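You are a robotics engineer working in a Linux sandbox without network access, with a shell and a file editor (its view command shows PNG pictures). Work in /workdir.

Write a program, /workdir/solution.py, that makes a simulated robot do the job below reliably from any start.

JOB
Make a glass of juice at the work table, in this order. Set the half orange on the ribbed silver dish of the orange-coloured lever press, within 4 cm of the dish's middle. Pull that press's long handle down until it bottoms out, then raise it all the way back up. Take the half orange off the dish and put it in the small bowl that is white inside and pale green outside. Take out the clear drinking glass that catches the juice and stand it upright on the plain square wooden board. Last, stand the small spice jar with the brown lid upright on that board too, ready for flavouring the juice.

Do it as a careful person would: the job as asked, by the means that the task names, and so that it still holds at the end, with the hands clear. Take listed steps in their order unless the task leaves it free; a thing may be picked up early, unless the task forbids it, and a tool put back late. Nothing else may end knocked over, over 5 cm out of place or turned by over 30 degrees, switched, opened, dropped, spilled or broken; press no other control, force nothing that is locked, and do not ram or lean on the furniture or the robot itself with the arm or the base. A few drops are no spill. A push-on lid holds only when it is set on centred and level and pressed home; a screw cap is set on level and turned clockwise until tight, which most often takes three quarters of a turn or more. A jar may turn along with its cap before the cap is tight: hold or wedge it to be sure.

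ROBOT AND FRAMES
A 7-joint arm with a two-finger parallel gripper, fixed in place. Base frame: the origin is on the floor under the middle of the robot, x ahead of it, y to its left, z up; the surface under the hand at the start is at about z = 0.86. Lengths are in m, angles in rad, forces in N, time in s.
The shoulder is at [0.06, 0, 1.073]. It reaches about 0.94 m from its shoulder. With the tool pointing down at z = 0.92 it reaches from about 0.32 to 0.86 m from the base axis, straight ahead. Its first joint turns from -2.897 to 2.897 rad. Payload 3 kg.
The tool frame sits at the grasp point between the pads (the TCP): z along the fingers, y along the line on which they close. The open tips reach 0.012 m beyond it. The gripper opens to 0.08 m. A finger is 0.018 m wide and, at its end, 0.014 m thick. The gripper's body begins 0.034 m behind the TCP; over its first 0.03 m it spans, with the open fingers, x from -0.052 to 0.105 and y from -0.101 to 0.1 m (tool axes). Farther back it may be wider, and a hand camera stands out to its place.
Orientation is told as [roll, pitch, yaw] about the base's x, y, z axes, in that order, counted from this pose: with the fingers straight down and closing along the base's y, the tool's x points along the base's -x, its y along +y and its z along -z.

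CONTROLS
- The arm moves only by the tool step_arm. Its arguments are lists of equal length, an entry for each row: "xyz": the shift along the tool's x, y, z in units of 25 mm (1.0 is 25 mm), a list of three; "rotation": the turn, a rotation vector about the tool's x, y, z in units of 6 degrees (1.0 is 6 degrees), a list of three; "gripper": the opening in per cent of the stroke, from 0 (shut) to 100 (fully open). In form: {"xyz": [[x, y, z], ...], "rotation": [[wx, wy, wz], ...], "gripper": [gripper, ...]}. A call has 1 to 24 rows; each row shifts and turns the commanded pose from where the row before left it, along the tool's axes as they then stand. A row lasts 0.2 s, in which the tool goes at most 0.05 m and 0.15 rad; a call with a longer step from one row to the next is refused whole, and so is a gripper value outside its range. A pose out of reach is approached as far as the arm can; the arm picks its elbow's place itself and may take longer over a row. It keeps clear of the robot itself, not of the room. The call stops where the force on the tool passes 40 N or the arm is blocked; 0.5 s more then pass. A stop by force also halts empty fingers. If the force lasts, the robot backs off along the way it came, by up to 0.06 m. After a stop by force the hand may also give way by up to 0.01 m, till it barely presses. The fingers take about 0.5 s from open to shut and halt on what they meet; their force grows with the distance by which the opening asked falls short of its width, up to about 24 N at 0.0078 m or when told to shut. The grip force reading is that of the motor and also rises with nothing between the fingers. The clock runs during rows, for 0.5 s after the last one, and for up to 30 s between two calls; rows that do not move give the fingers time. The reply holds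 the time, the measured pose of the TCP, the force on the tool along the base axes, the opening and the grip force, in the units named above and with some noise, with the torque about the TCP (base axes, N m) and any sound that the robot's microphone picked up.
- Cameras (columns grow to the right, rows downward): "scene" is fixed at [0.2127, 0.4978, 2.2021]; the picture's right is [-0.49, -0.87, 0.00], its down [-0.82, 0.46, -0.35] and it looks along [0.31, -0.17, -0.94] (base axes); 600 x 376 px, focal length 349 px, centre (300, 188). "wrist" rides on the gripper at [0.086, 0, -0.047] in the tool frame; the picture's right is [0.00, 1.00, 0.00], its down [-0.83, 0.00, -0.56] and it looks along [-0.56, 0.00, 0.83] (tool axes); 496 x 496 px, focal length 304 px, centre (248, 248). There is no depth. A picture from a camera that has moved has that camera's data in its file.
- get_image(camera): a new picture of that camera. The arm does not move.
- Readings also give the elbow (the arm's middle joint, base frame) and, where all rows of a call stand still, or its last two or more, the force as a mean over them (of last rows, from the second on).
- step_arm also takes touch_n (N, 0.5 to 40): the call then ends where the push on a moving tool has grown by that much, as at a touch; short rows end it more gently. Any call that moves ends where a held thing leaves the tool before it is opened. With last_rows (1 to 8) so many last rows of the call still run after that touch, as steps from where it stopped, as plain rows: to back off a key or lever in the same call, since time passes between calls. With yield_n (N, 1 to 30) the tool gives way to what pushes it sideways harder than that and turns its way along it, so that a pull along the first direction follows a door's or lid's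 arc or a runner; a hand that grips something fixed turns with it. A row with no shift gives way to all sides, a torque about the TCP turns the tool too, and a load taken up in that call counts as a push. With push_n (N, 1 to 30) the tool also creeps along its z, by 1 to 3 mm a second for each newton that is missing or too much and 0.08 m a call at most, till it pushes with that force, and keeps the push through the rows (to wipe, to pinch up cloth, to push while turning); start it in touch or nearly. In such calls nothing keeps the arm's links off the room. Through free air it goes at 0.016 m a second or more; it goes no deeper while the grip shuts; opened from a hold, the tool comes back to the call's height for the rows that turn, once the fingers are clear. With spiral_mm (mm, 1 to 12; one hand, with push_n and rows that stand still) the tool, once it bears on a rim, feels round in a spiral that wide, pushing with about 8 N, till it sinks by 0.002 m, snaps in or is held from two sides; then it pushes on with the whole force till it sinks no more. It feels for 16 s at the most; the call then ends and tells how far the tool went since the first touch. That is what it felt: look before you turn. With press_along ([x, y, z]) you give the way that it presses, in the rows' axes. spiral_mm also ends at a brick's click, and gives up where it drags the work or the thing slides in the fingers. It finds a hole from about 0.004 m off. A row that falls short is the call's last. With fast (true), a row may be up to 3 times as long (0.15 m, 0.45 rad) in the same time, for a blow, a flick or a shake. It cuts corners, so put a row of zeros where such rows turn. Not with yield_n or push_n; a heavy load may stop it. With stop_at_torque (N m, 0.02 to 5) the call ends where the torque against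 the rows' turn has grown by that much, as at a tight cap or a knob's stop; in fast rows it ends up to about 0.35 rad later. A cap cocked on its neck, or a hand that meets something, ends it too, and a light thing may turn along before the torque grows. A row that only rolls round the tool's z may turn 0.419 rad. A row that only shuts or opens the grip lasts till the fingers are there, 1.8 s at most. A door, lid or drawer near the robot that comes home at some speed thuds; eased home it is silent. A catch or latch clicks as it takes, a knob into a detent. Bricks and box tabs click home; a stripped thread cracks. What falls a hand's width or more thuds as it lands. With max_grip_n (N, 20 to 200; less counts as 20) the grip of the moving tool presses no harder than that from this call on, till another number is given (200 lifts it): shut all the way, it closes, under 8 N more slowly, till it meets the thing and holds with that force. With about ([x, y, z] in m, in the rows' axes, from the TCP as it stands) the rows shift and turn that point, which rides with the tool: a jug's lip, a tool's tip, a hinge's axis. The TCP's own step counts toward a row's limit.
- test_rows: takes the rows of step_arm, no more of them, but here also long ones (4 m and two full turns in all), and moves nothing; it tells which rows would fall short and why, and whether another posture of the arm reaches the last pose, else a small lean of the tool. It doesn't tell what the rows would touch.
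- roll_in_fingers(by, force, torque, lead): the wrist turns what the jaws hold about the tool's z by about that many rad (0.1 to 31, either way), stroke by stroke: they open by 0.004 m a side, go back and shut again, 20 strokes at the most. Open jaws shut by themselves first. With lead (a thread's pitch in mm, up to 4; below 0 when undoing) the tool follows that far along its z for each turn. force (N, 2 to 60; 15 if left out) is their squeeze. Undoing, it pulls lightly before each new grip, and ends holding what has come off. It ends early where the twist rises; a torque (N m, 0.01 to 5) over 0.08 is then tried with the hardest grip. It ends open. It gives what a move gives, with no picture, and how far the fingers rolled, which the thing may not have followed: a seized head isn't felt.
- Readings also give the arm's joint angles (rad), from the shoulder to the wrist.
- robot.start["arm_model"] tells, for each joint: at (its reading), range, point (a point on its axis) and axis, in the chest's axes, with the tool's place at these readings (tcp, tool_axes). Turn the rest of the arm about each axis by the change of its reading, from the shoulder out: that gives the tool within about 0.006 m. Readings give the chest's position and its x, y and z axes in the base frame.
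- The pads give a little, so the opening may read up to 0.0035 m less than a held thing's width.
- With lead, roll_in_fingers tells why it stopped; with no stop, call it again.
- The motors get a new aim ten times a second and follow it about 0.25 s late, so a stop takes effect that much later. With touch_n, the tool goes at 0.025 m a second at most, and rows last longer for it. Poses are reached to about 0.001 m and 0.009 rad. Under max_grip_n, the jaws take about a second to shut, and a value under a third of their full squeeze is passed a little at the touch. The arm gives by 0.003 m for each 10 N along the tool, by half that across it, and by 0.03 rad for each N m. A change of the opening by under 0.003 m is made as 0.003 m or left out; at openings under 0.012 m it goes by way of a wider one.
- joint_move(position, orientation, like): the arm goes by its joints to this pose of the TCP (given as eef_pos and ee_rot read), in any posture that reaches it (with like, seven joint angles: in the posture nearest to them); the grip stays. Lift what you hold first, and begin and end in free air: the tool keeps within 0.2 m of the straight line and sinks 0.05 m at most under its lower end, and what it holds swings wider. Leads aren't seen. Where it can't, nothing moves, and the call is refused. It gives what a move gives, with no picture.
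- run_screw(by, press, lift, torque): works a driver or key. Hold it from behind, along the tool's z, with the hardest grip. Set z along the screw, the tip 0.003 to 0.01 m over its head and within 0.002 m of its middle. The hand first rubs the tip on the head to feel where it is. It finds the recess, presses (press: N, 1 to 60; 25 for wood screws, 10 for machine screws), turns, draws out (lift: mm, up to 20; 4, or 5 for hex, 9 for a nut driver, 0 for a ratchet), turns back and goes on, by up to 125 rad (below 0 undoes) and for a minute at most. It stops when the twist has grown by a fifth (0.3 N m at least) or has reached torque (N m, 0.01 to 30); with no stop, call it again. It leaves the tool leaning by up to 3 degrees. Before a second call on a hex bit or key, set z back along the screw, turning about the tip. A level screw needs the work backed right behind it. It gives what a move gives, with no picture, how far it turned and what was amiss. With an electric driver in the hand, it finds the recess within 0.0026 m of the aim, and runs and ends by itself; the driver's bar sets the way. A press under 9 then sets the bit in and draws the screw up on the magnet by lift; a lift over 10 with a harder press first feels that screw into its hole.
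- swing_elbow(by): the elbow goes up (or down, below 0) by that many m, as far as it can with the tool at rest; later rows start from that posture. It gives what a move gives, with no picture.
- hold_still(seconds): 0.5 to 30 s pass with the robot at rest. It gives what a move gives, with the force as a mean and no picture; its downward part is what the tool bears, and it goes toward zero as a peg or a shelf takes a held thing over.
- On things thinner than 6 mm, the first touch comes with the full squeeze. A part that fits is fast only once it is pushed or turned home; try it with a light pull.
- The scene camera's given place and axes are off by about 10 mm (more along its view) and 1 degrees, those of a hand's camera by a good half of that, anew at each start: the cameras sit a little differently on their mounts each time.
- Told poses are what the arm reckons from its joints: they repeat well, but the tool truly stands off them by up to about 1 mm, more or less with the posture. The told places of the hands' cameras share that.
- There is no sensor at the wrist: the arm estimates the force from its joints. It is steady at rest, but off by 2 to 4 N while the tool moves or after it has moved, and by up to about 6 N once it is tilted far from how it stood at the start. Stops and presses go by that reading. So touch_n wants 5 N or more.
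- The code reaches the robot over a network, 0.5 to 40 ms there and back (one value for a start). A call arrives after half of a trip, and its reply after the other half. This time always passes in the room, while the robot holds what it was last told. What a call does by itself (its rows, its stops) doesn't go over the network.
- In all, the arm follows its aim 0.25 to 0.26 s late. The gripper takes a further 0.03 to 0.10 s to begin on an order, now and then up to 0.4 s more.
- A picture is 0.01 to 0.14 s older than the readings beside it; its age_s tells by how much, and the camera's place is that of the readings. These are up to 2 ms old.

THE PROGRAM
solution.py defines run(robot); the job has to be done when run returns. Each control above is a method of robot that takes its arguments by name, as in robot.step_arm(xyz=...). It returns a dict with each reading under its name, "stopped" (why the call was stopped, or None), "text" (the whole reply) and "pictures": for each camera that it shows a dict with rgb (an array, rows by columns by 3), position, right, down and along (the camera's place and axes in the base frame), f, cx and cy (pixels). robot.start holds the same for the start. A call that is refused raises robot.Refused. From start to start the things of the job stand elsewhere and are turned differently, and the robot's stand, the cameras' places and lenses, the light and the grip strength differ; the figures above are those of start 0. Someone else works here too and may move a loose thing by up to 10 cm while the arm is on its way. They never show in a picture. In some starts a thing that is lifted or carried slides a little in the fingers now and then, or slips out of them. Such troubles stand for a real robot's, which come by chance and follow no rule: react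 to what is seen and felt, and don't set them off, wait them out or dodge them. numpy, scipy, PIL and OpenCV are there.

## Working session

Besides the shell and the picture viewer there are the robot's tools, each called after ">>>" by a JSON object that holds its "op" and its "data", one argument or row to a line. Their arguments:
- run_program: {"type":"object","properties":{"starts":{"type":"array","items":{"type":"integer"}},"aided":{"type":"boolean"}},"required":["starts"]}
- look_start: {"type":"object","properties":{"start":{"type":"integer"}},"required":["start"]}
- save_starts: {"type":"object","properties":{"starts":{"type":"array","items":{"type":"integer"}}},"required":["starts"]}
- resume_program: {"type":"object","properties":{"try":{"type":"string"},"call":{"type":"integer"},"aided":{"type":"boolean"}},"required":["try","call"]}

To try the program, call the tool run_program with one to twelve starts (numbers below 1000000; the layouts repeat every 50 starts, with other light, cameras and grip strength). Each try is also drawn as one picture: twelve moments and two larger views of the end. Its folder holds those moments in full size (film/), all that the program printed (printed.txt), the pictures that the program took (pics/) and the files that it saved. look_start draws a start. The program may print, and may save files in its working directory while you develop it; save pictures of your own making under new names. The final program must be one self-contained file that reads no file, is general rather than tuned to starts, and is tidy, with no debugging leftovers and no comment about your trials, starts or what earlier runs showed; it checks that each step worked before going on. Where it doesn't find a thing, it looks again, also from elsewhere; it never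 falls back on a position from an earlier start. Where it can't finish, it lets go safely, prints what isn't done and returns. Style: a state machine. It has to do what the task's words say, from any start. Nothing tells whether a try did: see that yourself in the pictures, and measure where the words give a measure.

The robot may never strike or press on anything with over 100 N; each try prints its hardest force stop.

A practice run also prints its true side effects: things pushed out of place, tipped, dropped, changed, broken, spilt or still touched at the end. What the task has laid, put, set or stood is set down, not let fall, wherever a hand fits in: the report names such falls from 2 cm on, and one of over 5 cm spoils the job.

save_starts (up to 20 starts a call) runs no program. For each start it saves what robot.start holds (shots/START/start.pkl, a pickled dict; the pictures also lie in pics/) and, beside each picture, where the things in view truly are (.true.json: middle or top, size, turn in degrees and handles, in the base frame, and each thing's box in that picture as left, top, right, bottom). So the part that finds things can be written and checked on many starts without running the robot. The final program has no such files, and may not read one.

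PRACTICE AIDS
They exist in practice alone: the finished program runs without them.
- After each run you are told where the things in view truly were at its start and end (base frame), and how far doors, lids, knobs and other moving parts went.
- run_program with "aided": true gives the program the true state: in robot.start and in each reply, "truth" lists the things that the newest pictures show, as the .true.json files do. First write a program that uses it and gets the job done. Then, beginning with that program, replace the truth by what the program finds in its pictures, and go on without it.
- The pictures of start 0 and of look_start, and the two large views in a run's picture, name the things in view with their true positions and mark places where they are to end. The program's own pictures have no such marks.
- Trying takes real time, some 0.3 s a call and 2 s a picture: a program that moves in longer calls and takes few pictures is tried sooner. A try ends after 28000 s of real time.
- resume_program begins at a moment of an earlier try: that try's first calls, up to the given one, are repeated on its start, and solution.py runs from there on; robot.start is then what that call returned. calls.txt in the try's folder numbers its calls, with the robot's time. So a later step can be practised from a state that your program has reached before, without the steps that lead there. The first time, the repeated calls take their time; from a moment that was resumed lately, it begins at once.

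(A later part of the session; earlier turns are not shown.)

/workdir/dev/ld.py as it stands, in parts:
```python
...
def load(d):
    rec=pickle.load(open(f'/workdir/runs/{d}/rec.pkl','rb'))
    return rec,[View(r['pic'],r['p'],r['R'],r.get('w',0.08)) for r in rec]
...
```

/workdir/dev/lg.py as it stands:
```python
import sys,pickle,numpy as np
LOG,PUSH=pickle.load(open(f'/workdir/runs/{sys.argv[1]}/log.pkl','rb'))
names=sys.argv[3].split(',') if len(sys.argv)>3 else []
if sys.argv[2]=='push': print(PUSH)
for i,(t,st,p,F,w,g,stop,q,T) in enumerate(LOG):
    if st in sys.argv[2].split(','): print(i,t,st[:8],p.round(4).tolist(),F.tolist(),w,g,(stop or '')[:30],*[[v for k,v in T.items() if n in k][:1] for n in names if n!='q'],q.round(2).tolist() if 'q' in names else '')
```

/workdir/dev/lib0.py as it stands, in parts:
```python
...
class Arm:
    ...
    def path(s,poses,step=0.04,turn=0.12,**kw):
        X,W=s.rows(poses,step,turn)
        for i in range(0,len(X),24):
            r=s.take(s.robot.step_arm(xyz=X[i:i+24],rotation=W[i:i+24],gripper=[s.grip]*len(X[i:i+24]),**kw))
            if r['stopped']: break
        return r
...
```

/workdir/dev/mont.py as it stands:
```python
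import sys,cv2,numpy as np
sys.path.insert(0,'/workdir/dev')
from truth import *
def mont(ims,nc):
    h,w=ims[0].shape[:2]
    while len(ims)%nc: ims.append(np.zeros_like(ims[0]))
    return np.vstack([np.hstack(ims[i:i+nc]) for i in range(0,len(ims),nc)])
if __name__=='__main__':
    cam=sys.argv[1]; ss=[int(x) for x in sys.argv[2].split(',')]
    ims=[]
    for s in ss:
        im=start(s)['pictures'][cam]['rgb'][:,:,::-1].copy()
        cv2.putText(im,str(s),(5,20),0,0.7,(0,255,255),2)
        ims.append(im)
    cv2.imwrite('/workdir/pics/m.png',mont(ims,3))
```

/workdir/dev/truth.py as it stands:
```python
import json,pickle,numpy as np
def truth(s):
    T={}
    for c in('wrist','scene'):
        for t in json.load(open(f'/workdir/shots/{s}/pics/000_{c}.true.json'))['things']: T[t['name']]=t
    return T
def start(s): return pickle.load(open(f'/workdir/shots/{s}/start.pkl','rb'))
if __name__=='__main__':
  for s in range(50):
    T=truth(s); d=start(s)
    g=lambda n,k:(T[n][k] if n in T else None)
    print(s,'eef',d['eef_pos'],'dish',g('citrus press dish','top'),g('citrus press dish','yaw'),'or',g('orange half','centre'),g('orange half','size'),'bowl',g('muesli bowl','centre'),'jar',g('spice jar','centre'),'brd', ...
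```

>>> {"op": "run_program", "data": {
  "starts": [0,2,3,9,14,18,20,28,30,34,41,49],
  "aided": true
}}

```text
start 0: the program ran to its end; ended at 239 s after 134 calls; force stops 0; side effects: none; picture: runs/023_start0/film.png
truly, at the start (base frame, m): orange half middle [0.415, 0.175, 0.878], turned -29.0 degrees; citrus press dish top [0.655, 0.33, 1.029], turned -90.0 degrees; citrus press lever middle [0.776, 0.33, 1.212], turned to -0.0 degrees (shut 0.0, open 106.0); muesli bowl middle [0.86, 0.138, 0.89], turned -126.0 degrees; juice glass middle [0.655, 0.33, 0.924], turned 90.0 degrees; fruit board top [0.412, 0.697, 0.871], turned -86.0 degrees; spice jar middle [0.563, -0.104, 0.903], turned -54.0 degrees
truly, at the end (base frame, m): orange half middle [0.861, 0.14, 0.9], turned -97.0 degrees; citrus press dish top [0.655, 0.33, 1.029], turned -90.0 degrees; citrus press lever middle [0.776, 0.33, 1.212], turned to -0.0 degrees (shut 0.0, open 106.0); muesli bowl middle [0.86, 0.138, 0.89], turned -126.0 degrees; juice glass middle [0.445, 0.74, 0.92], turned 174.0 degrees; fruit board top [0.412, 0.697, 0.871], turned -86.0 degrees; spice jar middle [0.411, 0.649, 0.915], turned 18.0 degrees
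truly, parts that move: citrus press lever turns from 0 (shut) to 106 (open) degrees: -0 at the start, -0 to 96.4 on the way, -0 at the end; oat flaker crank turns from 0 (shut) to 360 (open) degrees: 0 at the start, 0 to 0 on the way, 0 at the end; churn crank turns from 0 (shut) to 360 (open) degrees: -0 at the start, -0 to -0 on the way, -0 at the end; nutcracker lever turns from 0 (shut) to 106 (open) degrees: -0 at the start, -0 to -0 on the way, -0 at the end; churn paddle turns from 0 (shut) to 360 (open) degrees: -0 at the start, -0 to -0 on the way, -0 at the end
  push (26.8, 11.9, 96.4) lever -0.0

start 2: the program ran to its end; ended at 249 s after 136 calls; force stops 0; side effects: none; picture: runs/023_start2/film.png
truly, at the start (base frame, m): orange half middle [0.3, 0.206, 0.878], turned -1.0 degrees; citrus press dish top [0.605, 0.28, 1.029], turned -90.0 degrees; citrus press lever middle [0.726, 0.28, 1.212], turned to -0.0 degrees (shut 0.0, open 106.0); muesli bowl middle [0.801, 0.091, 0.89], turned -22.0 degrees; juice glass middle [0.605, 0.28, 0.924], turned 90.0 degrees; fruit board top [0.372, 0.567, 0.871], turned 24.0 degrees; spice jar middle [0.597, 0.138, 0.903], turned 118.0 degrees
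truly, at the end (base frame, m): orange half middle [0.803, 0.09, 0.9], turned 130.0 degrees; citrus press dish top [0.605, 0.28, 1.029], turned -90.0 degrees; citrus press lever middle [0.726, 0.28, 1.212], turned to -0.0 degrees (shut 0.0, open 106.0); muesli bowl middle [0.802, 0.091, 0.89], turned -23.0 degrees; juice glass middle [0.396, 0.609, 0.92], turned 161.0 degrees; fruit board top [0.372, 0.567, 0.871], turned 24.0 degrees; spice jar middle [0.348, 0.526, 0.915], turned 90.0 degrees; lid middle [0.348, 0.526, 0.954], turned 90.0 degrees
truly, parts that move: citrus press lever turns from 0 (shut) to 106 (open) degrees: -0 at the start, -0 to 96.4 on the way, -0 at the end; oat flaker crank turns from 0 (shut) to 360 (open) degrees: 0 at the start, 0 to 0 on the way, 0 at the end; churn crank turns from 0 (shut) to 360 (open) degrees: -0 at the start, -0 to -0 on the way, -0 at the end; nutcracker lever turns from 0 (shut) to 106 (open) degrees: -0 at the start, -0 to -0 on the way, -0 at the end; churn paddle turns from 0 (shut) to 360 (open) degrees: -0 at the start, -0 to -0 on the way, -0 at the end
  push (27.5, 12.8, 96.4) lever -0.0

start 3: the program ran to its end; ended at 246 s after 133 calls; force stops 0; side effects: orange half was dropped, not set down; orange half was let fall 12 cm into its place; picture: runs/023_start3/film.png
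truly, at the start (base frame, m): orange half middle [0.488, 0.192, 0.878], turned -93.0 degrees; citrus press dish top [0.655, 0.33, 1.029], turned -90.0 degrees; citrus press lever middle [0.776, 0.33, 1.212], turned to -0.0 degrees (shut 0.0, open 106.0); muesli bowl middle [0.852, 0.214, 0.89], turned -18.0 degrees; juice glass middle [0.655, 0.33, 0.924], turned 90.0 degrees; fruit board top [0.43, 0.632, 0.871], turned -177.0 degrees; spice jar middle [0.427, -0.17, 0.903], turned -141.0 degrees
truly, at the end (base frame, m): orange half middle [0.767, 0.091, 0.878], turned -89.0 degrees; citrus press dish top [0.655, 0.33, 1.029], turned -90.0 degrees; citrus press lever middle [0.776, 0.33, 1.212], turned to -0.0 degrees (shut 0.0, open 106.0); muesli bowl middle [0.852, 0.214, 0.89], turned -19.0 degrees; juice glass middle [0.455, 0.673, 0.92], turned 170.0 degrees; fruit board top [0.43, 0.632, 0.871], turned -177.0 degrees; spice jar middle [0.408, 0.591, 0.915], turned -86.0 degrees
truly, parts that move: citrus press lever turns from 0 (shut) to 106 (open) degrees: -0 at the start, -0 to 96.5 on the way, -0 at the end; oat flaker crank turns from 0 (shut) to 360 (open) degrees: 0 at the start, 0 to 0 on the way, 0 at the end; churn crank turns from 0 (shut) to 360 (open) degrees: -0 at the start, -0 to 14.9 on the way, 14.9 at the end; nutcracker lever turns from 0 (shut) to 106 (open) degrees: -0 at the start, -0 to -0 on the way, -0 at the end; churn paddle turns from 0 (shut) to 360 (open) degrees: -0 at the start, -0 to 44.7 on the way, 44.7 at the end
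  plan take_orange turn 30 pitch 70 [2.707 0.161 0.028 0.011 0.019]
  push (26.3, 11.8, 96.5) lever -0.0
  plan fill_bowl turn 43 pitch 50 [ 1.9486e+01  1.4902e+01 -9.0000e-03  1.0000e-03  0.0000e+00]
  MOVED orange half [0.851, 0.214, 0.917] [0.818, 0.163, 1.014] tcp [0.82 0.16 1.02] t 156.8
  MOVED orange half [0.818, 0.163, 1.014] [0.767, 0.091, 0.878] tcp [0.82 0.16 1.02] t 157.9

start 9: the program ran to its end; ended at 233 s after 131 calls; force stops 0; side effects: none; picture: runs/023_start9/film.png
truly, at the start (base frame, m): orange half middle [0.293, 0.305, 0.878], turned 92.0 degrees; citrus press dish top [0.605, 0.33, 1.029], turned -90.0 degrees; citrus press lever middle [0.726, 0.33, 1.212], turned to -0.0 degrees (shut 0.0, open 106.0); muesli bowl middle [0.631, 0.163, 0.89], turned 76.0 degrees; juice glass middle [0.605, 0.33, 0.924], turned 90.0 degrees; fruit board top [0.382, 0.694, 0.871], turned 178.0 degrees; spice jar middle [0.349, 0.144, 0.903], turned 136.0 degrees
truly, at the end (base frame, m): orange half middle [0.631, 0.163, 0.9], turned -30.0 degrees; citrus press dish top [0.605, 0.33, 1.029], turned -90.0 degrees; citrus press lever middle [0.726, 0.33, 1.212], turned to -0.0 degrees (shut 0.0, open 106.0); muesli bowl middle [0.631, 0.163, 0.89], turned 76.0 degrees; juice glass middle [0.401, 0.737, 0.92], turned 165.0 degrees; fruit board top [0.382, 0.694, 0.871], turned 177.0 degrees; spice jar middle [0.358, 0.652, 0.915], turned 22.0 degrees
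truly, parts that move: citrus press lever turns from 0 (shut) to 106 (open) degrees: -0 at the start, -0 to 96.4 on the way, -0 at the end; oat flaker crank turns from 0 (shut) to 360 (open) degrees: 0 at the start, 0 to 0 on the way, 0 at the end; churn crank turns from 0 (shut) to 360 (open) degrees: -0 at the start, -0 to -0 on the way, -0 at the end; nutcracker lever turns from 0 (shut) to 106 (open) degrees: -0 at the start, -0 to -0 on the way, -0 at the end; churn paddle turns from 0 (shut) to 360 (open) degrees: -0 at the start, -0 to -0 on the way, -0 at the end
  push (27.8, 12.1, 96.4) lever -0.0

start 14: the program ran to its end; ended at 237 s after 130 calls; force stops 0; side effects: none; picture: runs/023_start14/film.png
truly, at the start (base frame, m): orange half middle [0.462, 0.163, 0.878], turned -42.0 degrees; citrus press dish top [0.655, 0.33, 1.029], turned -90.0 degrees; citrus press lever middle [0.776, 0.33, 1.212], turned to -0.0 degrees (shut 0.0, open 106.0); muesli bowl middle [0.606, 0.163, 0.89], turned -6.0 degrees; juice glass middle [0.655, 0.33, 0.924], turned 90.0 degrees; fruit board top [0.43, 0.776, 0.871], turned -65.0 degrees; spice jar middle [0.492, 0.016, 0.903], turned -98.0 degrees
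truly, at the end (base frame, m): orange half middle [0.606, 0.164, 0.9], turned 7.0 degrees; citrus press dish top [0.655, 0.329, 1.029], turned -90.0 degrees; citrus press lever middle [0.776, 0.329, 1.212], turned to -0.0 degrees (shut 0.0, open 106.0); muesli bowl middle [0.606, 0.163, 0.89], turned -6.0 degrees; juice glass middle [0.449, 0.819, 0.92], turned 165.0 degrees; fruit board top [0.43, 0.776, 0.871], turned -65.0 degrees; spice jar middle [0.406, 0.735, 0.915], turned -50.0 degrees
truly, parts that move: citrus press lever turns from 0 (shut) to 106 (open) degrees: -0 at the start, -0 to 96.4 on the way, -0 at the end; oat flaker crank turns from 0 (shut) to 360 (open) degrees: 0 at the start, 0 to 0 on the way, 0 at the end; churn crank turns from 0 (shut) to 360 (open) degrees: -0 at the start, -0 to -0 on the way, -0 at the end; nutcracker lever turns from 0 (shut) to 106 (open) degrees: -0 at the start, -0 to -0 on the way, -0 at the end; churn paddle turns from 0 (shut) to 360 (open) degrees: -0 at the start, -0 to -0 on the way, -0 at the end
  push (26.7, 12.0, 96.4) lever -0.0

start 18: the program ran to its end; ended at 244 s after 134 calls; force stops 0; side effects: none; picture: runs/023_start18/film.png
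truly, at the start (base frame, m): orange half middle [0.337, 0.176, 0.878], turned 91.0 degrees; citrus press dish top [0.605, 0.28, 1.029], turned -90.0 degrees; citrus press lever middle [0.726, 0.28, 1.212], turned to -0.0 degrees (shut 0.0, open 106.0); muesli bowl middle [0.646, 0.009, 0.89], turned -93.0 degrees; juice glass middle [0.605, 0.28, 0.924], turned 90.0 degrees; fruit board top [0.371, 0.513, 0.871], turned 53.0 degrees; spice jar middle [0.274, 0.018, 0.903], turned 31.0 degrees
truly, at the end (base frame, m): orange half middle [0.647, 0.009, 0.9], turned -105.0 degrees; citrus press dish top [0.605, 0.28, 1.029], turned -90.0 degrees; citrus press lever middle [0.726, 0.28, 1.212], turned to -0.0 degrees (shut 0.0, open 106.0); muesli bowl middle [0.646, 0.01, 0.89], turned -93.0 degrees; juice glass middle [0.396, 0.553, 0.92], turned 159.0 degrees; fruit board top [0.371, 0.513, 0.871], turned 53.0 degrees; spice jar middle [0.347, 0.472, 0.915], turned -95.0 degrees; lid middle [0.347, 0.472, 0.954], turned -95.0 degrees
truly, parts that move: citrus press lever turns from 0 (shut) to 106 (open) degrees: -0 at the start, -0 to 96.6 on the way, -0 at the end; oat flaker crank turns from 0 (shut) to 360 (open) degrees: 0 at the start, 0 to 0 on the way, 0 at the end; churn crank turns from 0 (shut) to 360 (open) degrees: -0 at the start, -0 to -0 on the way, -0 at the end; nutcracker lever turns from 0 (shut) to 106 (open) degrees: -0 at the start, -0 to -0 on the way, -0 at the end; churn paddle turns from 0 (shut) to 360 (open) degrees: -0 at the start, -0 to -0 on the way, -0 at the end
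  push (29.7, 14.9, 96.6) lever -0.0
  plan take_jar turn 180 pitch 72 [2.614 1.736 0.192 0.051 0.4  ]

start 20: the program ran to its end; ended at 250 s after 135 calls; force stops 0; side effects: none; picture: runs/023_start20/film.png
truly, at the start (base frame, m): orange half middle [0.317, 0.091, 0.878], turned -6.0 degrees; citrus press dish top [0.605, 0.18, 1.029], turned -90.0 degrees; citrus press lever middle [0.726, 0.18, 1.212], turned to -0.0 degrees (shut 0.0, open 106.0); muesli bowl middle [0.791, 0.091, 0.89], turned 180.0 degrees; juice glass middle [0.605, 0.18, 0.924], turned 90.0 degrees; fruit board top [0.336, 0.634, 0.871], turned 3.0 degrees; spice jar middle [0.298, -0.106, 0.903], turned -58.0 degrees
truly, at the end (base frame, m): orange half middle [0.792, 0.093, 0.9], turned -122.0 degrees; citrus press dish top [0.605, 0.18, 1.029], turned -90.0 degrees; citrus press lever middle [0.726, 0.18, 1.212], turned to -0.0 degrees (shut 0.0, open 106.0); muesli bowl middle [0.791, 0.091, 0.89], turned 180.0 degrees; juice glass middle [0.353, 0.677, 0.92], turned 144.0 degrees; fruit board top [0.336, 0.634, 0.871], turned 3.0 degrees; spice jar middle [0.336, 0.588, 0.915], turned -149.0 degrees
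truly, parts that move: citrus press lever turns from 0 (shut) to 106 (open) degrees: -0 at the start, -0 to 96.5 on the way, -0 at the end; oat flaker crank turns from 0 (shut) to 360 (open) degrees: 0 at the start, 0 to 0 on the way, 0 at the end; churn crank turns from 0 (shut) to 360 (open) degrees: -0 at the start, -0 to -0 on the way, -0 at the end; nutcracker lever turns from 0 (shut) to 106 (open) degrees: -0 at the start, -0 to -0 on the way, -0 at the end; churn paddle turns from 0 (shut) to 360 (open) degrees: -0 at the start, -0 to -0 on the way, -0 at the end
  push (28.5, 13.9, 96.5) lever -0.0
  plan fill_bowl turn 83 pitch 60 [2.998 1.456 0.013 0.016 0.037]

start 28: the program ran to its end; ended at 234 s after 131 calls; force stops 0; side effects: none; picture: runs/023_start28/film.png
truly, at the start (base frame, m): orange half middle [0.346, -0.183, 0.878], turned 126.0 degrees; citrus press dish top [0.661, -0.265, 1.029], turned -135.0 degrees; citrus press lever middle [0.747, -0.351, 1.212], turned to -0.0 degrees (shut 0.0, open 106.0); muesli bowl middle [0.602, -0.409, 0.89], turned -129.0 degrees; juice glass middle [0.661, -0.265, 0.924], turned 45.0 degrees; fruit board top [0.697, 0.126, 0.871], turned -87.0 degrees; spice jar middle [0.131, -0.357, 0.903], turned 137.0 degrees
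truly, at the end (base frame, m): orange half middle [0.603, -0.408, 0.9], turned 3.0 degrees; citrus press dish top [0.661, -0.265, 1.029], turned -135.0 degrees; citrus press lever middle [0.747, -0.351, 1.213], turned to 0.2 degrees (shut 0.0, open 106.0); muesli bowl middle [0.602, -0.408, 0.89], turned -130.0 degrees; juice glass middle [0.744, 0.134, 0.92], turned 81.0 degrees; fruit board top [0.697, 0.126, 0.871], turned -87.0 degrees; spice jar middle [0.65, 0.126, 0.915], turned -174.0 degrees; lid middle [0.65, 0.126, 0.954], turned -174.0 degrees
truly, parts that move: citrus press lever turns from 0 (shut) to 106 (open) degrees: -0 at the start, -0 to 96.4 on the way, 0.2 at the end; oat flaker crank turns from 0 (shut) to 360 (open) degrees: 0 at the start, 0 to 0 on the way, 0 at the end; churn crank turns from 0 (shut) to 360 (open) degrees: -0 at the start, -0 to -0 on the way, -0 at the end; nutcracker lever turns from 0 (shut) to 106 (open) degrees: -0 at the start, -0 to -0 on the way, -0 at the end; churn paddle turns from 0 (shut) to 360 (open) degrees: -0 at the start, -0 to -0 on the way, -0 at the end
  push (27.5, 12.7, 96.4) lever 0.2

start 30: the program ran to its end; ended at 233 s after 132 calls; force stops 0; side effects: flaker crank was changed; orange half was dropped, not set down; orange half was let fall 5 cm into its place; picture: runs/023_start30/film.png
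truly, at the start (base frame, m): orange half middle [0.353, -0.289, 0.878], turned 141.0 degrees; citrus press dish top [0.626, -0.301, 1.029], turned -135.0 degrees; citrus press lever middle [0.712, -0.386, 1.212], turned to -0.0 degrees (shut 0.0, open 106.0); muesli bowl middle [0.515, -0.645, 0.89], turned 150.0 degrees; juice glass middle [0.626, -0.301, 0.924], turned 45.0 degrees; fruit board top [0.676, 0.074, 0.871], turned -10.0 degrees; spice jar middle [0.297, -0.482, 0.903], turned -101.0 degrees
truly, at the end (base frame, m): orange half middle [0.519, -0.649, 0.9], turned 52.0 degrees; citrus press dish top [0.626, -0.3, 1.029], turned -135.0 degrees; citrus press lever middle [0.712, -0.386, 1.212], turned to -0.0 degrees (shut 0.0, open 106.0); muesli bowl middle [0.516, -0.646, 0.89], turned 150.0 degrees; juice glass middle [0.723, 0.08, 0.92], turned 108.0 degrees; fruit board top [0.676, 0.074, 0.871], turned -10.0 degrees; spice jar middle [0.629, 0.073, 0.915], turned -75.0 degrees; lid middle [0.629, 0.073, 0.954], turned -75.0 degrees
truly, parts that move: citrus press lever turns from 0 (shut) to 106 (open) degrees: -0 at the start, -0 to 96.8 on the way, -0 at the end; oat flaker crank turns from 0 (shut) to 360 (open) degrees: 0 at the start, 0 to 9.6 on the way, 9.6 at the end; churn crank turns from 0 (shut) to 360 (open) degrees: -0 at the start, -0 to -0 on the way, -0 at the end; nutcracker lever turns from 0 (shut) to 106 (open) degrees: -0 at the start, -0 to -0 on the way, -0 at the end; churn paddle turns from 0 (shut) to 360 (open) degrees: -0 at the start, -0 to -0 on the way, -0 at the end
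  push (27.0, 12.6, 96.8) lever -0.0
  plan fill_bowl turn 11 pitch 50 [ 1.5195e+01  1.4510e+01 -7.0000e-03  2.5000e-02  0.0000e+00]

start 34: the program ran to its end; ended at 229 s after 132 calls; force stops 0; side effects: orange half was dropped, not set down; orange half was let fall 14 cm into its place; picture: runs/023_start34/film.png
truly, at the start (base frame, m): orange half middle [0.437, 0.151, 0.878], turned 11.0 degrees; citrus press dish top [0.605, 0.33, 1.029], turned -90.0 degrees; citrus press lever middle [0.726, 0.33, 1.212], turned to -0.0 degrees (shut 0.0, open 106.0); muesli bowl middle [0.66, 0.131, 0.89], turned -163.0 degrees; juice glass middle [0.605, 0.33, 0.924], turned 90.0 degrees; fruit board top [0.345, 0.704, 0.871], turned 86.0 degrees; spice jar middle [0.341, 0.261, 0.903], turned -8.0 degrees
truly, at the end (base frame, m): orange half middle [0.65, 0.126, 0.886], turned -60.0 degrees; citrus press dish top [0.605, 0.33, 1.029], turned -90.0 degrees; citrus press lever middle [0.726, 0.33, 1.212], turned to -0.0 degrees (shut 0.0, open 106.0); muesli bowl middle [0.656, 0.13, 0.89], turned -161.0 degrees; juice glass middle [0.362, 0.747, 0.92], turned 168.0 degrees; fruit board top [0.345, 0.704, 0.871], turned 86.0 degrees; spice jar middle [0.321, 0.663, 0.915], turned -28.0 degrees
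truly, parts that move: citrus press lever turns from 0 (shut) to 106 (open) degrees: -0 at the start, -0 to 96.4 on the way, -0 at the end; oat flaker crank turns from 0 (shut) to 360 (open) degrees: 0 at the start, 0 to 0 on the way, 0 at the end; churn crank turns from 0 (shut) to 360 (open) degrees: -0 at the start, -0 to -0 on the way, -0 at the end; nutcracker lever turns from 0 (shut) to 106 (open) degrees: -0 at the start, -0 to -0 on the way, -0 at the end; churn paddle turns from 0 (shut) to 360 (open) degrees: -0 at the start, -0 to -0 on the way, -0 at the end
  push (28.5, 14.1, 96.4) lever -0.0
  MOVED orange half [0.661, 0.13, 0.915] [0.616, 0.129, 1.026] tcp [0.61 0.13 1.03] t 153.2
  MOVED orange half [0.616, 0.129, 1.026] [0.651, 0.126, 0.886] tcp [0.61 0.13 1.03] t 154.3

start 41: the program ran to its end; ended at 230 s after 129 calls; force stops 0; side effects: none; picture: runs/023_start41/film.png
truly, at the start (base frame, m): orange half middle [0.537, 0.162, 0.878], turned 166.0 degrees; citrus press dish top [0.655, 0.28, 1.029], turned -90.0 degrees; citrus press lever middle [0.776, 0.28, 1.212], turned to -0.0 degrees (shut 0.0, open 106.0); muesli bowl middle [0.832, 0.022, 0.89], turned 52.0 degrees; juice glass middle [0.655, 0.28, 0.924], turned 90.0 degrees; fruit board top [0.408, 0.518, 0.871], turned -71.0 degrees; spice jar middle [0.378, 0.061, 0.903], turned 153.0 degrees
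truly, at the end (base frame, m): orange half middle [0.835, 0.02, 0.9], turned 118.0 degrees; citrus press dish top [0.655, 0.28, 1.029], turned -90.0 degrees; citrus press lever middle [0.776, 0.28, 1.212], turned to -0.0 degrees (shut 0.0, open 106.0); muesli bowl middle [0.832, 0.022, 0.89], turned 51.0 degrees; juice glass middle [0.431, 0.558, 0.92], turned 130.0 degrees; fruit board top [0.408, 0.518, 0.871], turned -71.0 degrees; spice jar middle [0.385, 0.478, 0.915], turned 138.0 degrees; lid middle [0.385, 0.478, 0.954], turned 138.0 degrees
truly, parts that move: citrus press lever turns from 0 (shut) to 106 (open) degrees: -0 at the start, -0 to 96.4 on the way, -0 at the end; oat flaker crank turns from 0 (shut) to 360 (open) degrees: 0 at the start, 0 to 0 on the way, 0 at the end; churn crank turns from 0 (shut) to 360 (open) degrees: -0 at the start, -0 to -0 on the way, -0 at the end; nutcracker lever turns from 0 (shut) to 106 (open) degrees: -0 at the start, -0 to -0 on the way, -0 at the end; churn paddle turns from 0 (shut) to 360 (open) degrees: -0 at the start, -0 to -0 on the way, -0 at the end
  push (27.2, 13.5, 96.4) lever -0.0
  plan fill_bowl turn -32 pitch 50 [3.84  1.052 0.016 0.006 0.   ]

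start 49: the program ran to its end; ended at 250 s after 134 calls; force stops 0; side effects: none; picture: runs/023_start49/film.png
truly, at the start (base frame, m): orange half middle [0.323, -0.07, 0.878], turned -54.0 degrees; citrus press dish top [0.605, 0.08, 1.029], turned -90.0 degrees; citrus press lever middle [0.726, 0.08, 1.212], turned to -0.0 degrees (shut 0.0, open 106.0); muesli bowl middle [0.614, -0.358, 0.89], turned 25.0 degrees; juice glass middle [0.605, 0.08, 0.924], turned 90.0 degrees; fruit board top [0.366, 0.533, 0.871], turned -167.0 degrees; spice jar middle [0.29, -0.4, 0.903], turned 47.0 degrees
truly, at the end (base frame, m): orange half middle [0.617, -0.359, 0.9], turned 103.0 degrees; citrus press dish top [0.605, 0.08, 1.029], turned -90.0 degrees; citrus press lever middle [0.726, 0.08, 1.212], turned to -0.0 degrees (shut 0.0, open 106.0); muesli bowl middle [0.614, -0.357, 0.89], turned 24.0 degrees; juice glass middle [0.39, 0.574, 0.92], turned 170.0 degrees; spice jar middle [0.343, 0.492, 0.915], turned -135.0 degrees; lid middle [0.343, 0.492, 0.954], turned -135.0 degrees
truly, parts that move: citrus press lever turns from 0 (shut) to 106 (open) degrees: -0 at the start, -0 to 96.4 on the way, -0 at the end; oat flaker crank turns from 0 (shut) to 360 (open) degrees: 0 at the start, 0 to 0 on the way, 0 at the end; churn crank turns from 0 (shut) to 360 (open) degrees: -0 at the start, -0 to -0 on the way, -0 at the end; nutcracker lever turns from 0 (shut) to 106 (open) degrees: -0 at the start, -0 to -0 on the way, -0 at the end; churn paddle turns from 0 (shut) to 360 (open) degrees: -0 at the start, -0 to -0 on the way, -0 at the end
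  push (27.3, 13.1, 96.4) lever -0.0
```

```bash
cd /workdir; for s in 3 30 34 41 20; do echo == $s; python dev/lg.py 023_start$s fill_bowl orange | cut -c1-140 | tail -7 | head -6; done; python dev/lg.py 023_start34 take_peel orange | cut -c1-140 | tail -4;  python - <<'EOF'
import sys,pickle,cv2,numpy as np
sys.path.insert(0,'/workdir/dev')
from mont import mont
ims=[]
for s in (3,30,34):
    rec=pickle.load(open(f'/workdir/runs/023_start{s}/rec.pkl','rb'))
    for i in (8 if s!=30 else 2,18,19):
        im=rec[i]['pic']['rgb'][:,:,::-1].copy(); cv2.putText(im,f"{s} {i}",(5,18),0,0.55,(0,255,255),2); ims.append(cv2.resize(im,None,fx=.8,fy=.8,interpolation=cv2.INTER_AREA))
cv2.imwrite('/workdir/pics/m.png',mont(ims,3))
EOF
```

```text
== 3
68 145.1 fill_bow [0.8181, 0.1655, 1.0192] [0.7, 0.9, -0.7] 0.0686 10.3  [([0.818, 0.164, 1.017], 20, None)] 
69 147.4 fill_bow [0.8516, 0.2138, 0.9499] [-1.1, 0.8, -2.9] 0.0686 10.0  [([0.851, 0.213, 0.948], 20, None)] 
70 150.8 fill_bow [0.8525, 0.215, 0.9208] [0.1, 1.8, 2.7] 0.0675 9.6  [([0.852, 0.214, 0.919], 20, None)] 
71 153.0 fill_bow [0.8524, 0.2154, 0.9216] [1.3, 0.6, 0.9] 0.0694 0.1  [([0.851, 0.213, 0.918], 26, None)] 
72 153.9 fill_bow [0.8523, 0.2154, 0.9209] [0.4, 0.7, -0.8] 0.0671 16.4  [([0.851, 0.214, 0.917], 26, None)] 
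73 156.8 fill_bow [0.819, 0.1647, 1.0175] [-0.1, 1.4, -3.0] 0.0671 16.4  [([0.818, 0.163, 1.014], 26, None)] 
== 30
68 144.2 fill_bow [0.4754, -0.6042, 1.0162] [2.1, -2.5, 1.7] 0.068 10.2  [([0.476, -0.605, 1.015], 20, None)] 
69 146.5 fill_bow [0.5151, -0.645, 0.9572] [-1.8, 1.4, 10.8] 0.068 10.5  [([0.512, -0.643, 0.953], 42, None)] 
70 147.7 fill_bow [0.5148, -0.6459, 0.9581] [-1.1, 0.9, 5.2] 0.068 9.9 stopped in row 3: the force on [([0.512, -0.644, 0.954], 42, None)] 
71 149.7 fill_bow [0.5146, -0.6453, 0.9589] [3.2, 0.2, 2.4] 0.0731 0.0  [([0.519, -0.649, 0.9], 15, None)] 
72 150.6 fill_bow [0.5145, -0.6452, 0.9589] [3.3, 0.1, 2.1] 0.0641 0.0  [([0.519, -0.649, 0.9], 15, None)] 
73 153.1 fill_bow [0.4757, -0.6046, 1.0176] [1.0, -1.2, 0.6] 0.0641 0.1  [([0.519, -0.649, 0.9], 15, None)] 
== 34
69 142.8 fill_bow [0.6148, 0.1286, 1.0287] [0.5, 0.2, -0.1] 0.0679 9.3  [([0.615, 0.128, 1.027], 10, None)] 
70 145.1 fill_bow [0.6598, 0.132, 0.9504] [0.7, -0.2, 0.3] 0.0679 9.4  [([0.66, 0.131, 0.949], 10, None)] 
71 148.5 fill_bow [0.6598, 0.1307, 0.9173] [1.8, 0.8, 1.6] 0.0667 2.8  [([0.66, 0.13, 0.916], 10, None)] 
72 149.4 fill_bow [0.6598, 0.1309, 0.9173] [2.2, 0.2, 1.0] 0.0689 0.0  [([0.661, 0.131, 0.915], 6, None)] 
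73 150.3 fill_bow [0.6599, 0.1308, 0.9176] [1.6, -0.2, 1.0] 0.0662 16.4  [([0.661, 0.13, 0.915], 6, None)] 
74 153.2 fill_bow [0.6145, 0.1292, 1.0282] [1.6, -0.6, 0.2] 0.0662 17.2  [([0.616, 0.129, 1.026], 6, None)] 
== 41
67 142.7 fill_bow [0.7812, 0.0496, 1.0195] [-1.1, 0.4, -1.9] 0.0679 11.3  [([0.781, 0.049, 1.018], 20, None)] 
68 145.1 fill_bow [0.8324, 0.0232, 0.9496] [-1.0, 0.8, -0.4] 0.0679 11.7  [([0.832, 0.023, 0.948], 20, None)] 
69 148.6 fill_bow [0.8318, 0.0222, 0.9195] [0.4, 0.8, 3.5] 0.067 8.1  [([0.832, 0.022, 0.918], 19, None)] 
70 149.5 fill_bow [0.8323, 0.0221, 0.9211] [0.3, -0.5, 5.7] 0.0708 0.0  [([0.836, 0.02, 0.9], 14, None)] 
71 151.2 fill_bow [0.832, 0.0221, 0.9185] [-0.7, 0.3, 0.7] 0.0638 0.0  [([0.835, 0.02, 0.9], 12, None)] 
72 154.1 fill_bow [0.7806, 0.0496, 1.0189] [-1.3, 0.8, -0.5] 0.0638 0.1  [([0.835, 0.02, 0.9], 12, None)] 
== 20
70 157.6 fill_bow [0.7888, 0.0472, 1.0274] [-0.1, 0.5, -0.9] 0.0675 7.8  [([0.789, 0.048, 1.023], 9, None)] 
71 160.0 fill_bow [0.7908, 0.0909, 0.9499] [0.8, -0.5, -0.8] 0.0675 7.4  [([0.791, 0.092, 0.946], 10, None)] 
72 162.9 fill_bow [0.791, 0.0906, 0.9187] [1.6, 0.2, -1.2] 0.0675 7.8  [([0.791, 0.092, 0.915], 9, None)] 
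73 164.1 fill_bow [0.791, 0.0908, 0.9192] [1.2, 1.2, 0.7] 0.0697 0.2  [([0.792, 0.093, 0.9], 8, None)] 
74 165.0 fill_bow [0.7905, 0.0905, 0.9183] [0.9, 0.5, -0.3] 0.0638 0.0  [([0.791, 0.093, 0.9], 8, None)] 
75 167.9 fill_bow [0.7888, 0.0457, 1.0279] [0.5, 0.5, -0.8] 0.0638 0.0  [([0.792, 0.093, 0.9], 8, None)] 
65 133.9 take_pee [0.6058, 0.3304, 1.0491] [0.2, -0.3, 1.0] 0.0797 0.1  [([0.606, 0.33, 1.047], 0, None)] 
66 135.0 take_pee [0.6058, 0.3305, 1.049] [-0.5, 0.3, 0.8] 0.0679 9.6  [([0.606, 0.33, 1.048], 0, None)] 
67 136.7 take_pee [0.6061, 0.3302, 1.0737] [0.3, -0.1, -1.4] 0.0679 9.1  [([0.606, 0.33, 1.072], 0, None)] 
68 138.6 take_pee [0.4959, 0.3297, 1.0742] [1.9, -0.2, -0.4] 0.0679 9.4  [([0.496, 0.329, 1.073], 0, None)] 
```

View /workdir/pics/m.png

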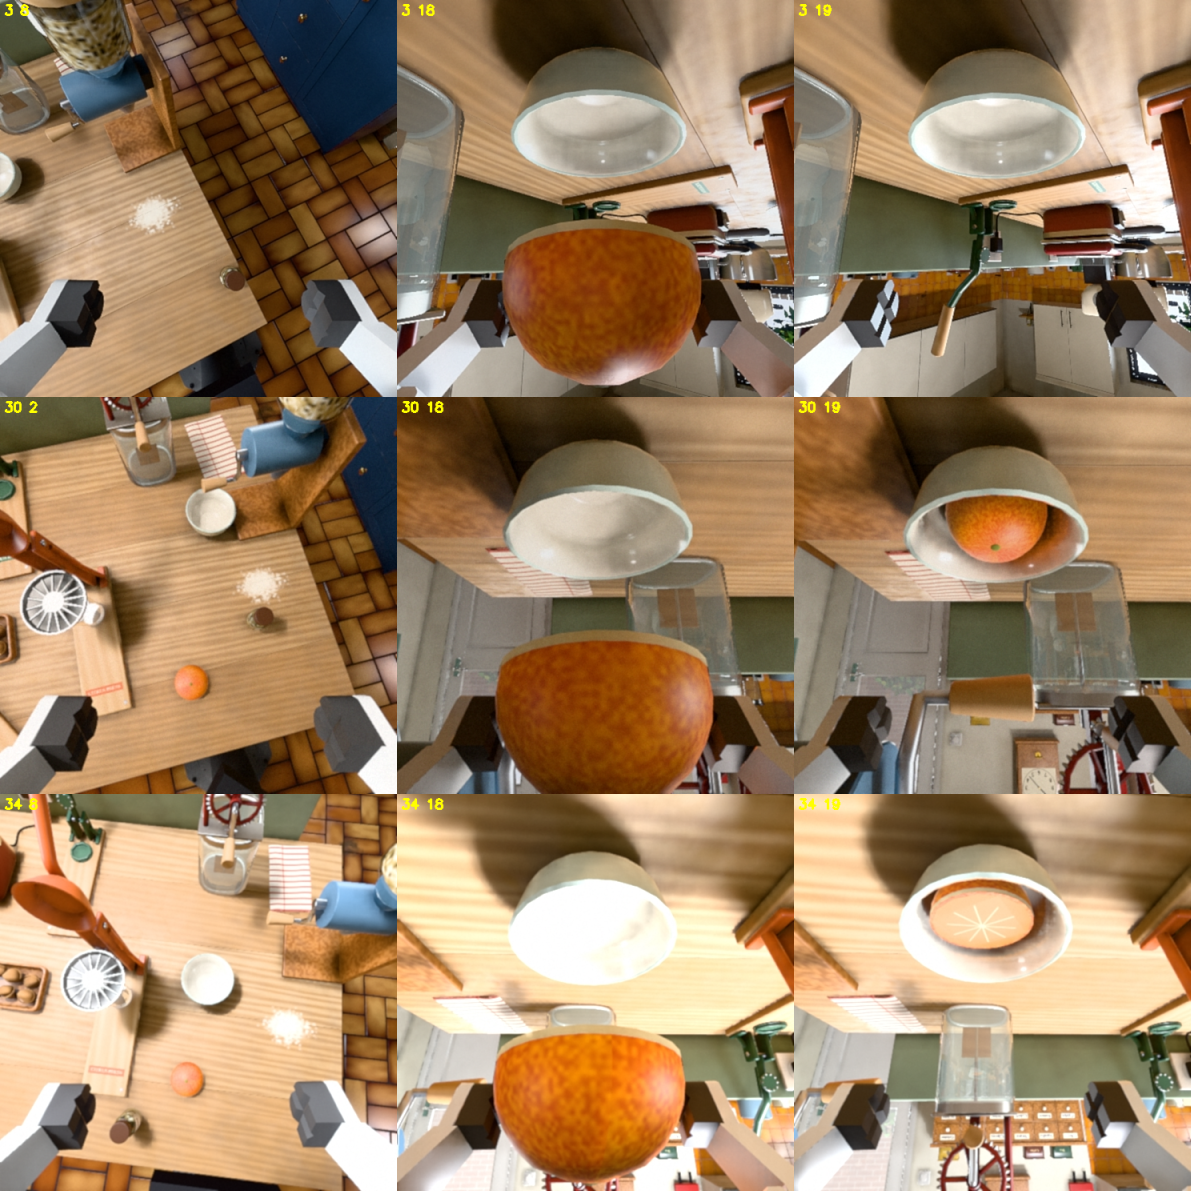

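```bash
cd /workdir; ls; wc -l src/*; cat src/p1_geometry.py
```

```text
dev
pics
runs
shots
solution.py
src
start0
  138 src/p1_geometry.py
  156 src/p2_arm.py
  114 src/p3_views.py
   39 src/p4_eyes.py
  136 src/p5_plan.py
  336 src/p6_job.py
  919 total
"""Makes a glass of juice with the lever press and sets glass and spice jar on the board."""
from dataclasses import dataclass
from itertools import combinations, product

import cv2
import numpy as np
from scipy.ndimage import distance_transform_edt, map_coordinates
from scipy.optimize import least_squares
from scipy.spatial.transform import Rotation

# ---------------------------------------------------------------------------------------------
# Sizes (m) and frames
# ---------------------------------------------------------------------------------------------
DEG = np.pi / 180
UP = np.array([0.0, 0.0, 1.0])
TABLE = 0.86
ARM_AXIS = np.array([0.06, 0.0, 0.0])
FINGERS_DOWN = np.diag([-1.0, 1.0, -1.0])
STROKE = 0.08
CAMERA_IN_TOOL = np.array([0.086, 0.0, -0.047])

ORANGE_RADIUS = 0.037
BOWL_RADIUS, BOWL_HEIGHT = 0.058, 0.061
JAR_RADIUS, JAR_HEIGHT, LID_RADIUS = 0.022, 0.087, 0.019
GLASS_RADIUS, GLASS_HEIGHT = 0.034, 0.095
BOARD_HALF, BOARD_TOP = (0.100, 0.095), TABLE + 0.012
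DISH_RADIUS, DISH_TOP = 0.055, TABLE + 0.169
PLINTH_TOP = TABLE + 0.016


def unit(v):
    v = np.asarray(v, float)
    return v / np.linalg.norm(v, axis=-1, keepdims=True)


def at_height(point, z):
    return np.array([point[0], point[1], z])


def gap(a, b):
    """Horizontal distance between two points."""
    return float(np.hypot(a[0] - b[0], a[1] - b[1]))


def compass(heading):
    """Horizontal unit vector(s) for a heading."""
    heading = np.asarray(heading, float)
    return np.stack([np.cos(heading), np.sin(heading), np.zeros_like(heading)], -1)


def bearing(point):
    """Heading of a point as seen from the arm's first joint."""
    return float(np.arctan2(point[1] - ARM_AXIS[1], point[0] - ARM_AXIS[0]))


def wrapped(angle, middle=0.0):
    return (angle - middle + np.pi) % (2 * np.pi) - np.pi + middle


@dataclass
class Pose:
    """A tool pose. With no roll the fingers close horizontally; at a pitch of 90 degrees they
    point straight down, and the hand camera trails behind the heading."""
    point: np.ndarray
    heading: float
    pitch: float
    roll: float = 0.0

    @staticmethod
    def stacked_axes(poses):
        angles = [(p.heading, p.pitch - np.pi / 2, -p.roll) for p in poses]
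        return Rotation.from_euler("ZYX", angles).as_matrix() @ FINGERS_DOWN

    @property
    def axes(self):
        return self.stacked_axes([self])[0]

    @classmethod
    def from_axes(cls, point, axes):
        heading, pitch, roll = Rotation.from_matrix(axes @ FINGERS_DOWN).as_euler("ZYX")
        return cls(np.array(point, float), heading, pitch + np.pi / 2, -roll)

    @classmethod
    def for_camera(cls, place, heading, pitch):
        """The pose that brings the hand camera to the given place."""
        pose = cls(np.array(place, float), heading, pitch)
        return pose.shifted(-pose.axes @ CAMERA_IN_TOOL)

    def shifted(self, by):
        return Pose(self.point + by, self.heading, self.pitch, self.roll)

    def at(self, z):
        return self.shifted((z - self.point[2]) * UP)

    def backed(self, distance):
        """Drawn back along the fingers."""
        return self.shifted(-distance * self.axes[:, 2])


@dataclass
class Frame:
    """A tool pose given by its axes."""
    point: np.ndarray
    axes: np.ndarray

    def shifted(self, by):
        return Frame(self.point + by, self.axes)

    def backed(self, distance):
        return self.shifted(-distance * self.axes[:, 2])


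def unwound(pose):
    """The pose's heading, counted within the range through which the wrist can turn."""
    return wrapped(pose.heading, bearing(pose.point) + 45 * DEG)


def between(a, b, count):
    """Poses along the straight way from a to b, without a."""
    first, last = (np.r_[p.point, unwound(p), p.pitch, p.roll] for p in (a, b))
    return [Pose(v[:3], *v[3:]) for v in np.linspace(first, last, count + 1)[1:]]


def route(poses, count=6):
    """Poses along the straight ways through the given poses, without the first."""
    return [p for a, b in zip(poses, poses[1:]) for p in between(a, b, count)]


@dataclass
class Place:
    """Where a thing stands: the middle of its foot, and how it is turned."""
    point: np.ndarray
    heading: float = 0.0

    def local(self, ahead, left, z):
        """A point given by its offset from the thing, in the thing's own directions."""
        offset = ahead * compass(self.heading) + left * compass(self.heading + np.pi / 2)
        return at_height(self.point + offset, z)
```

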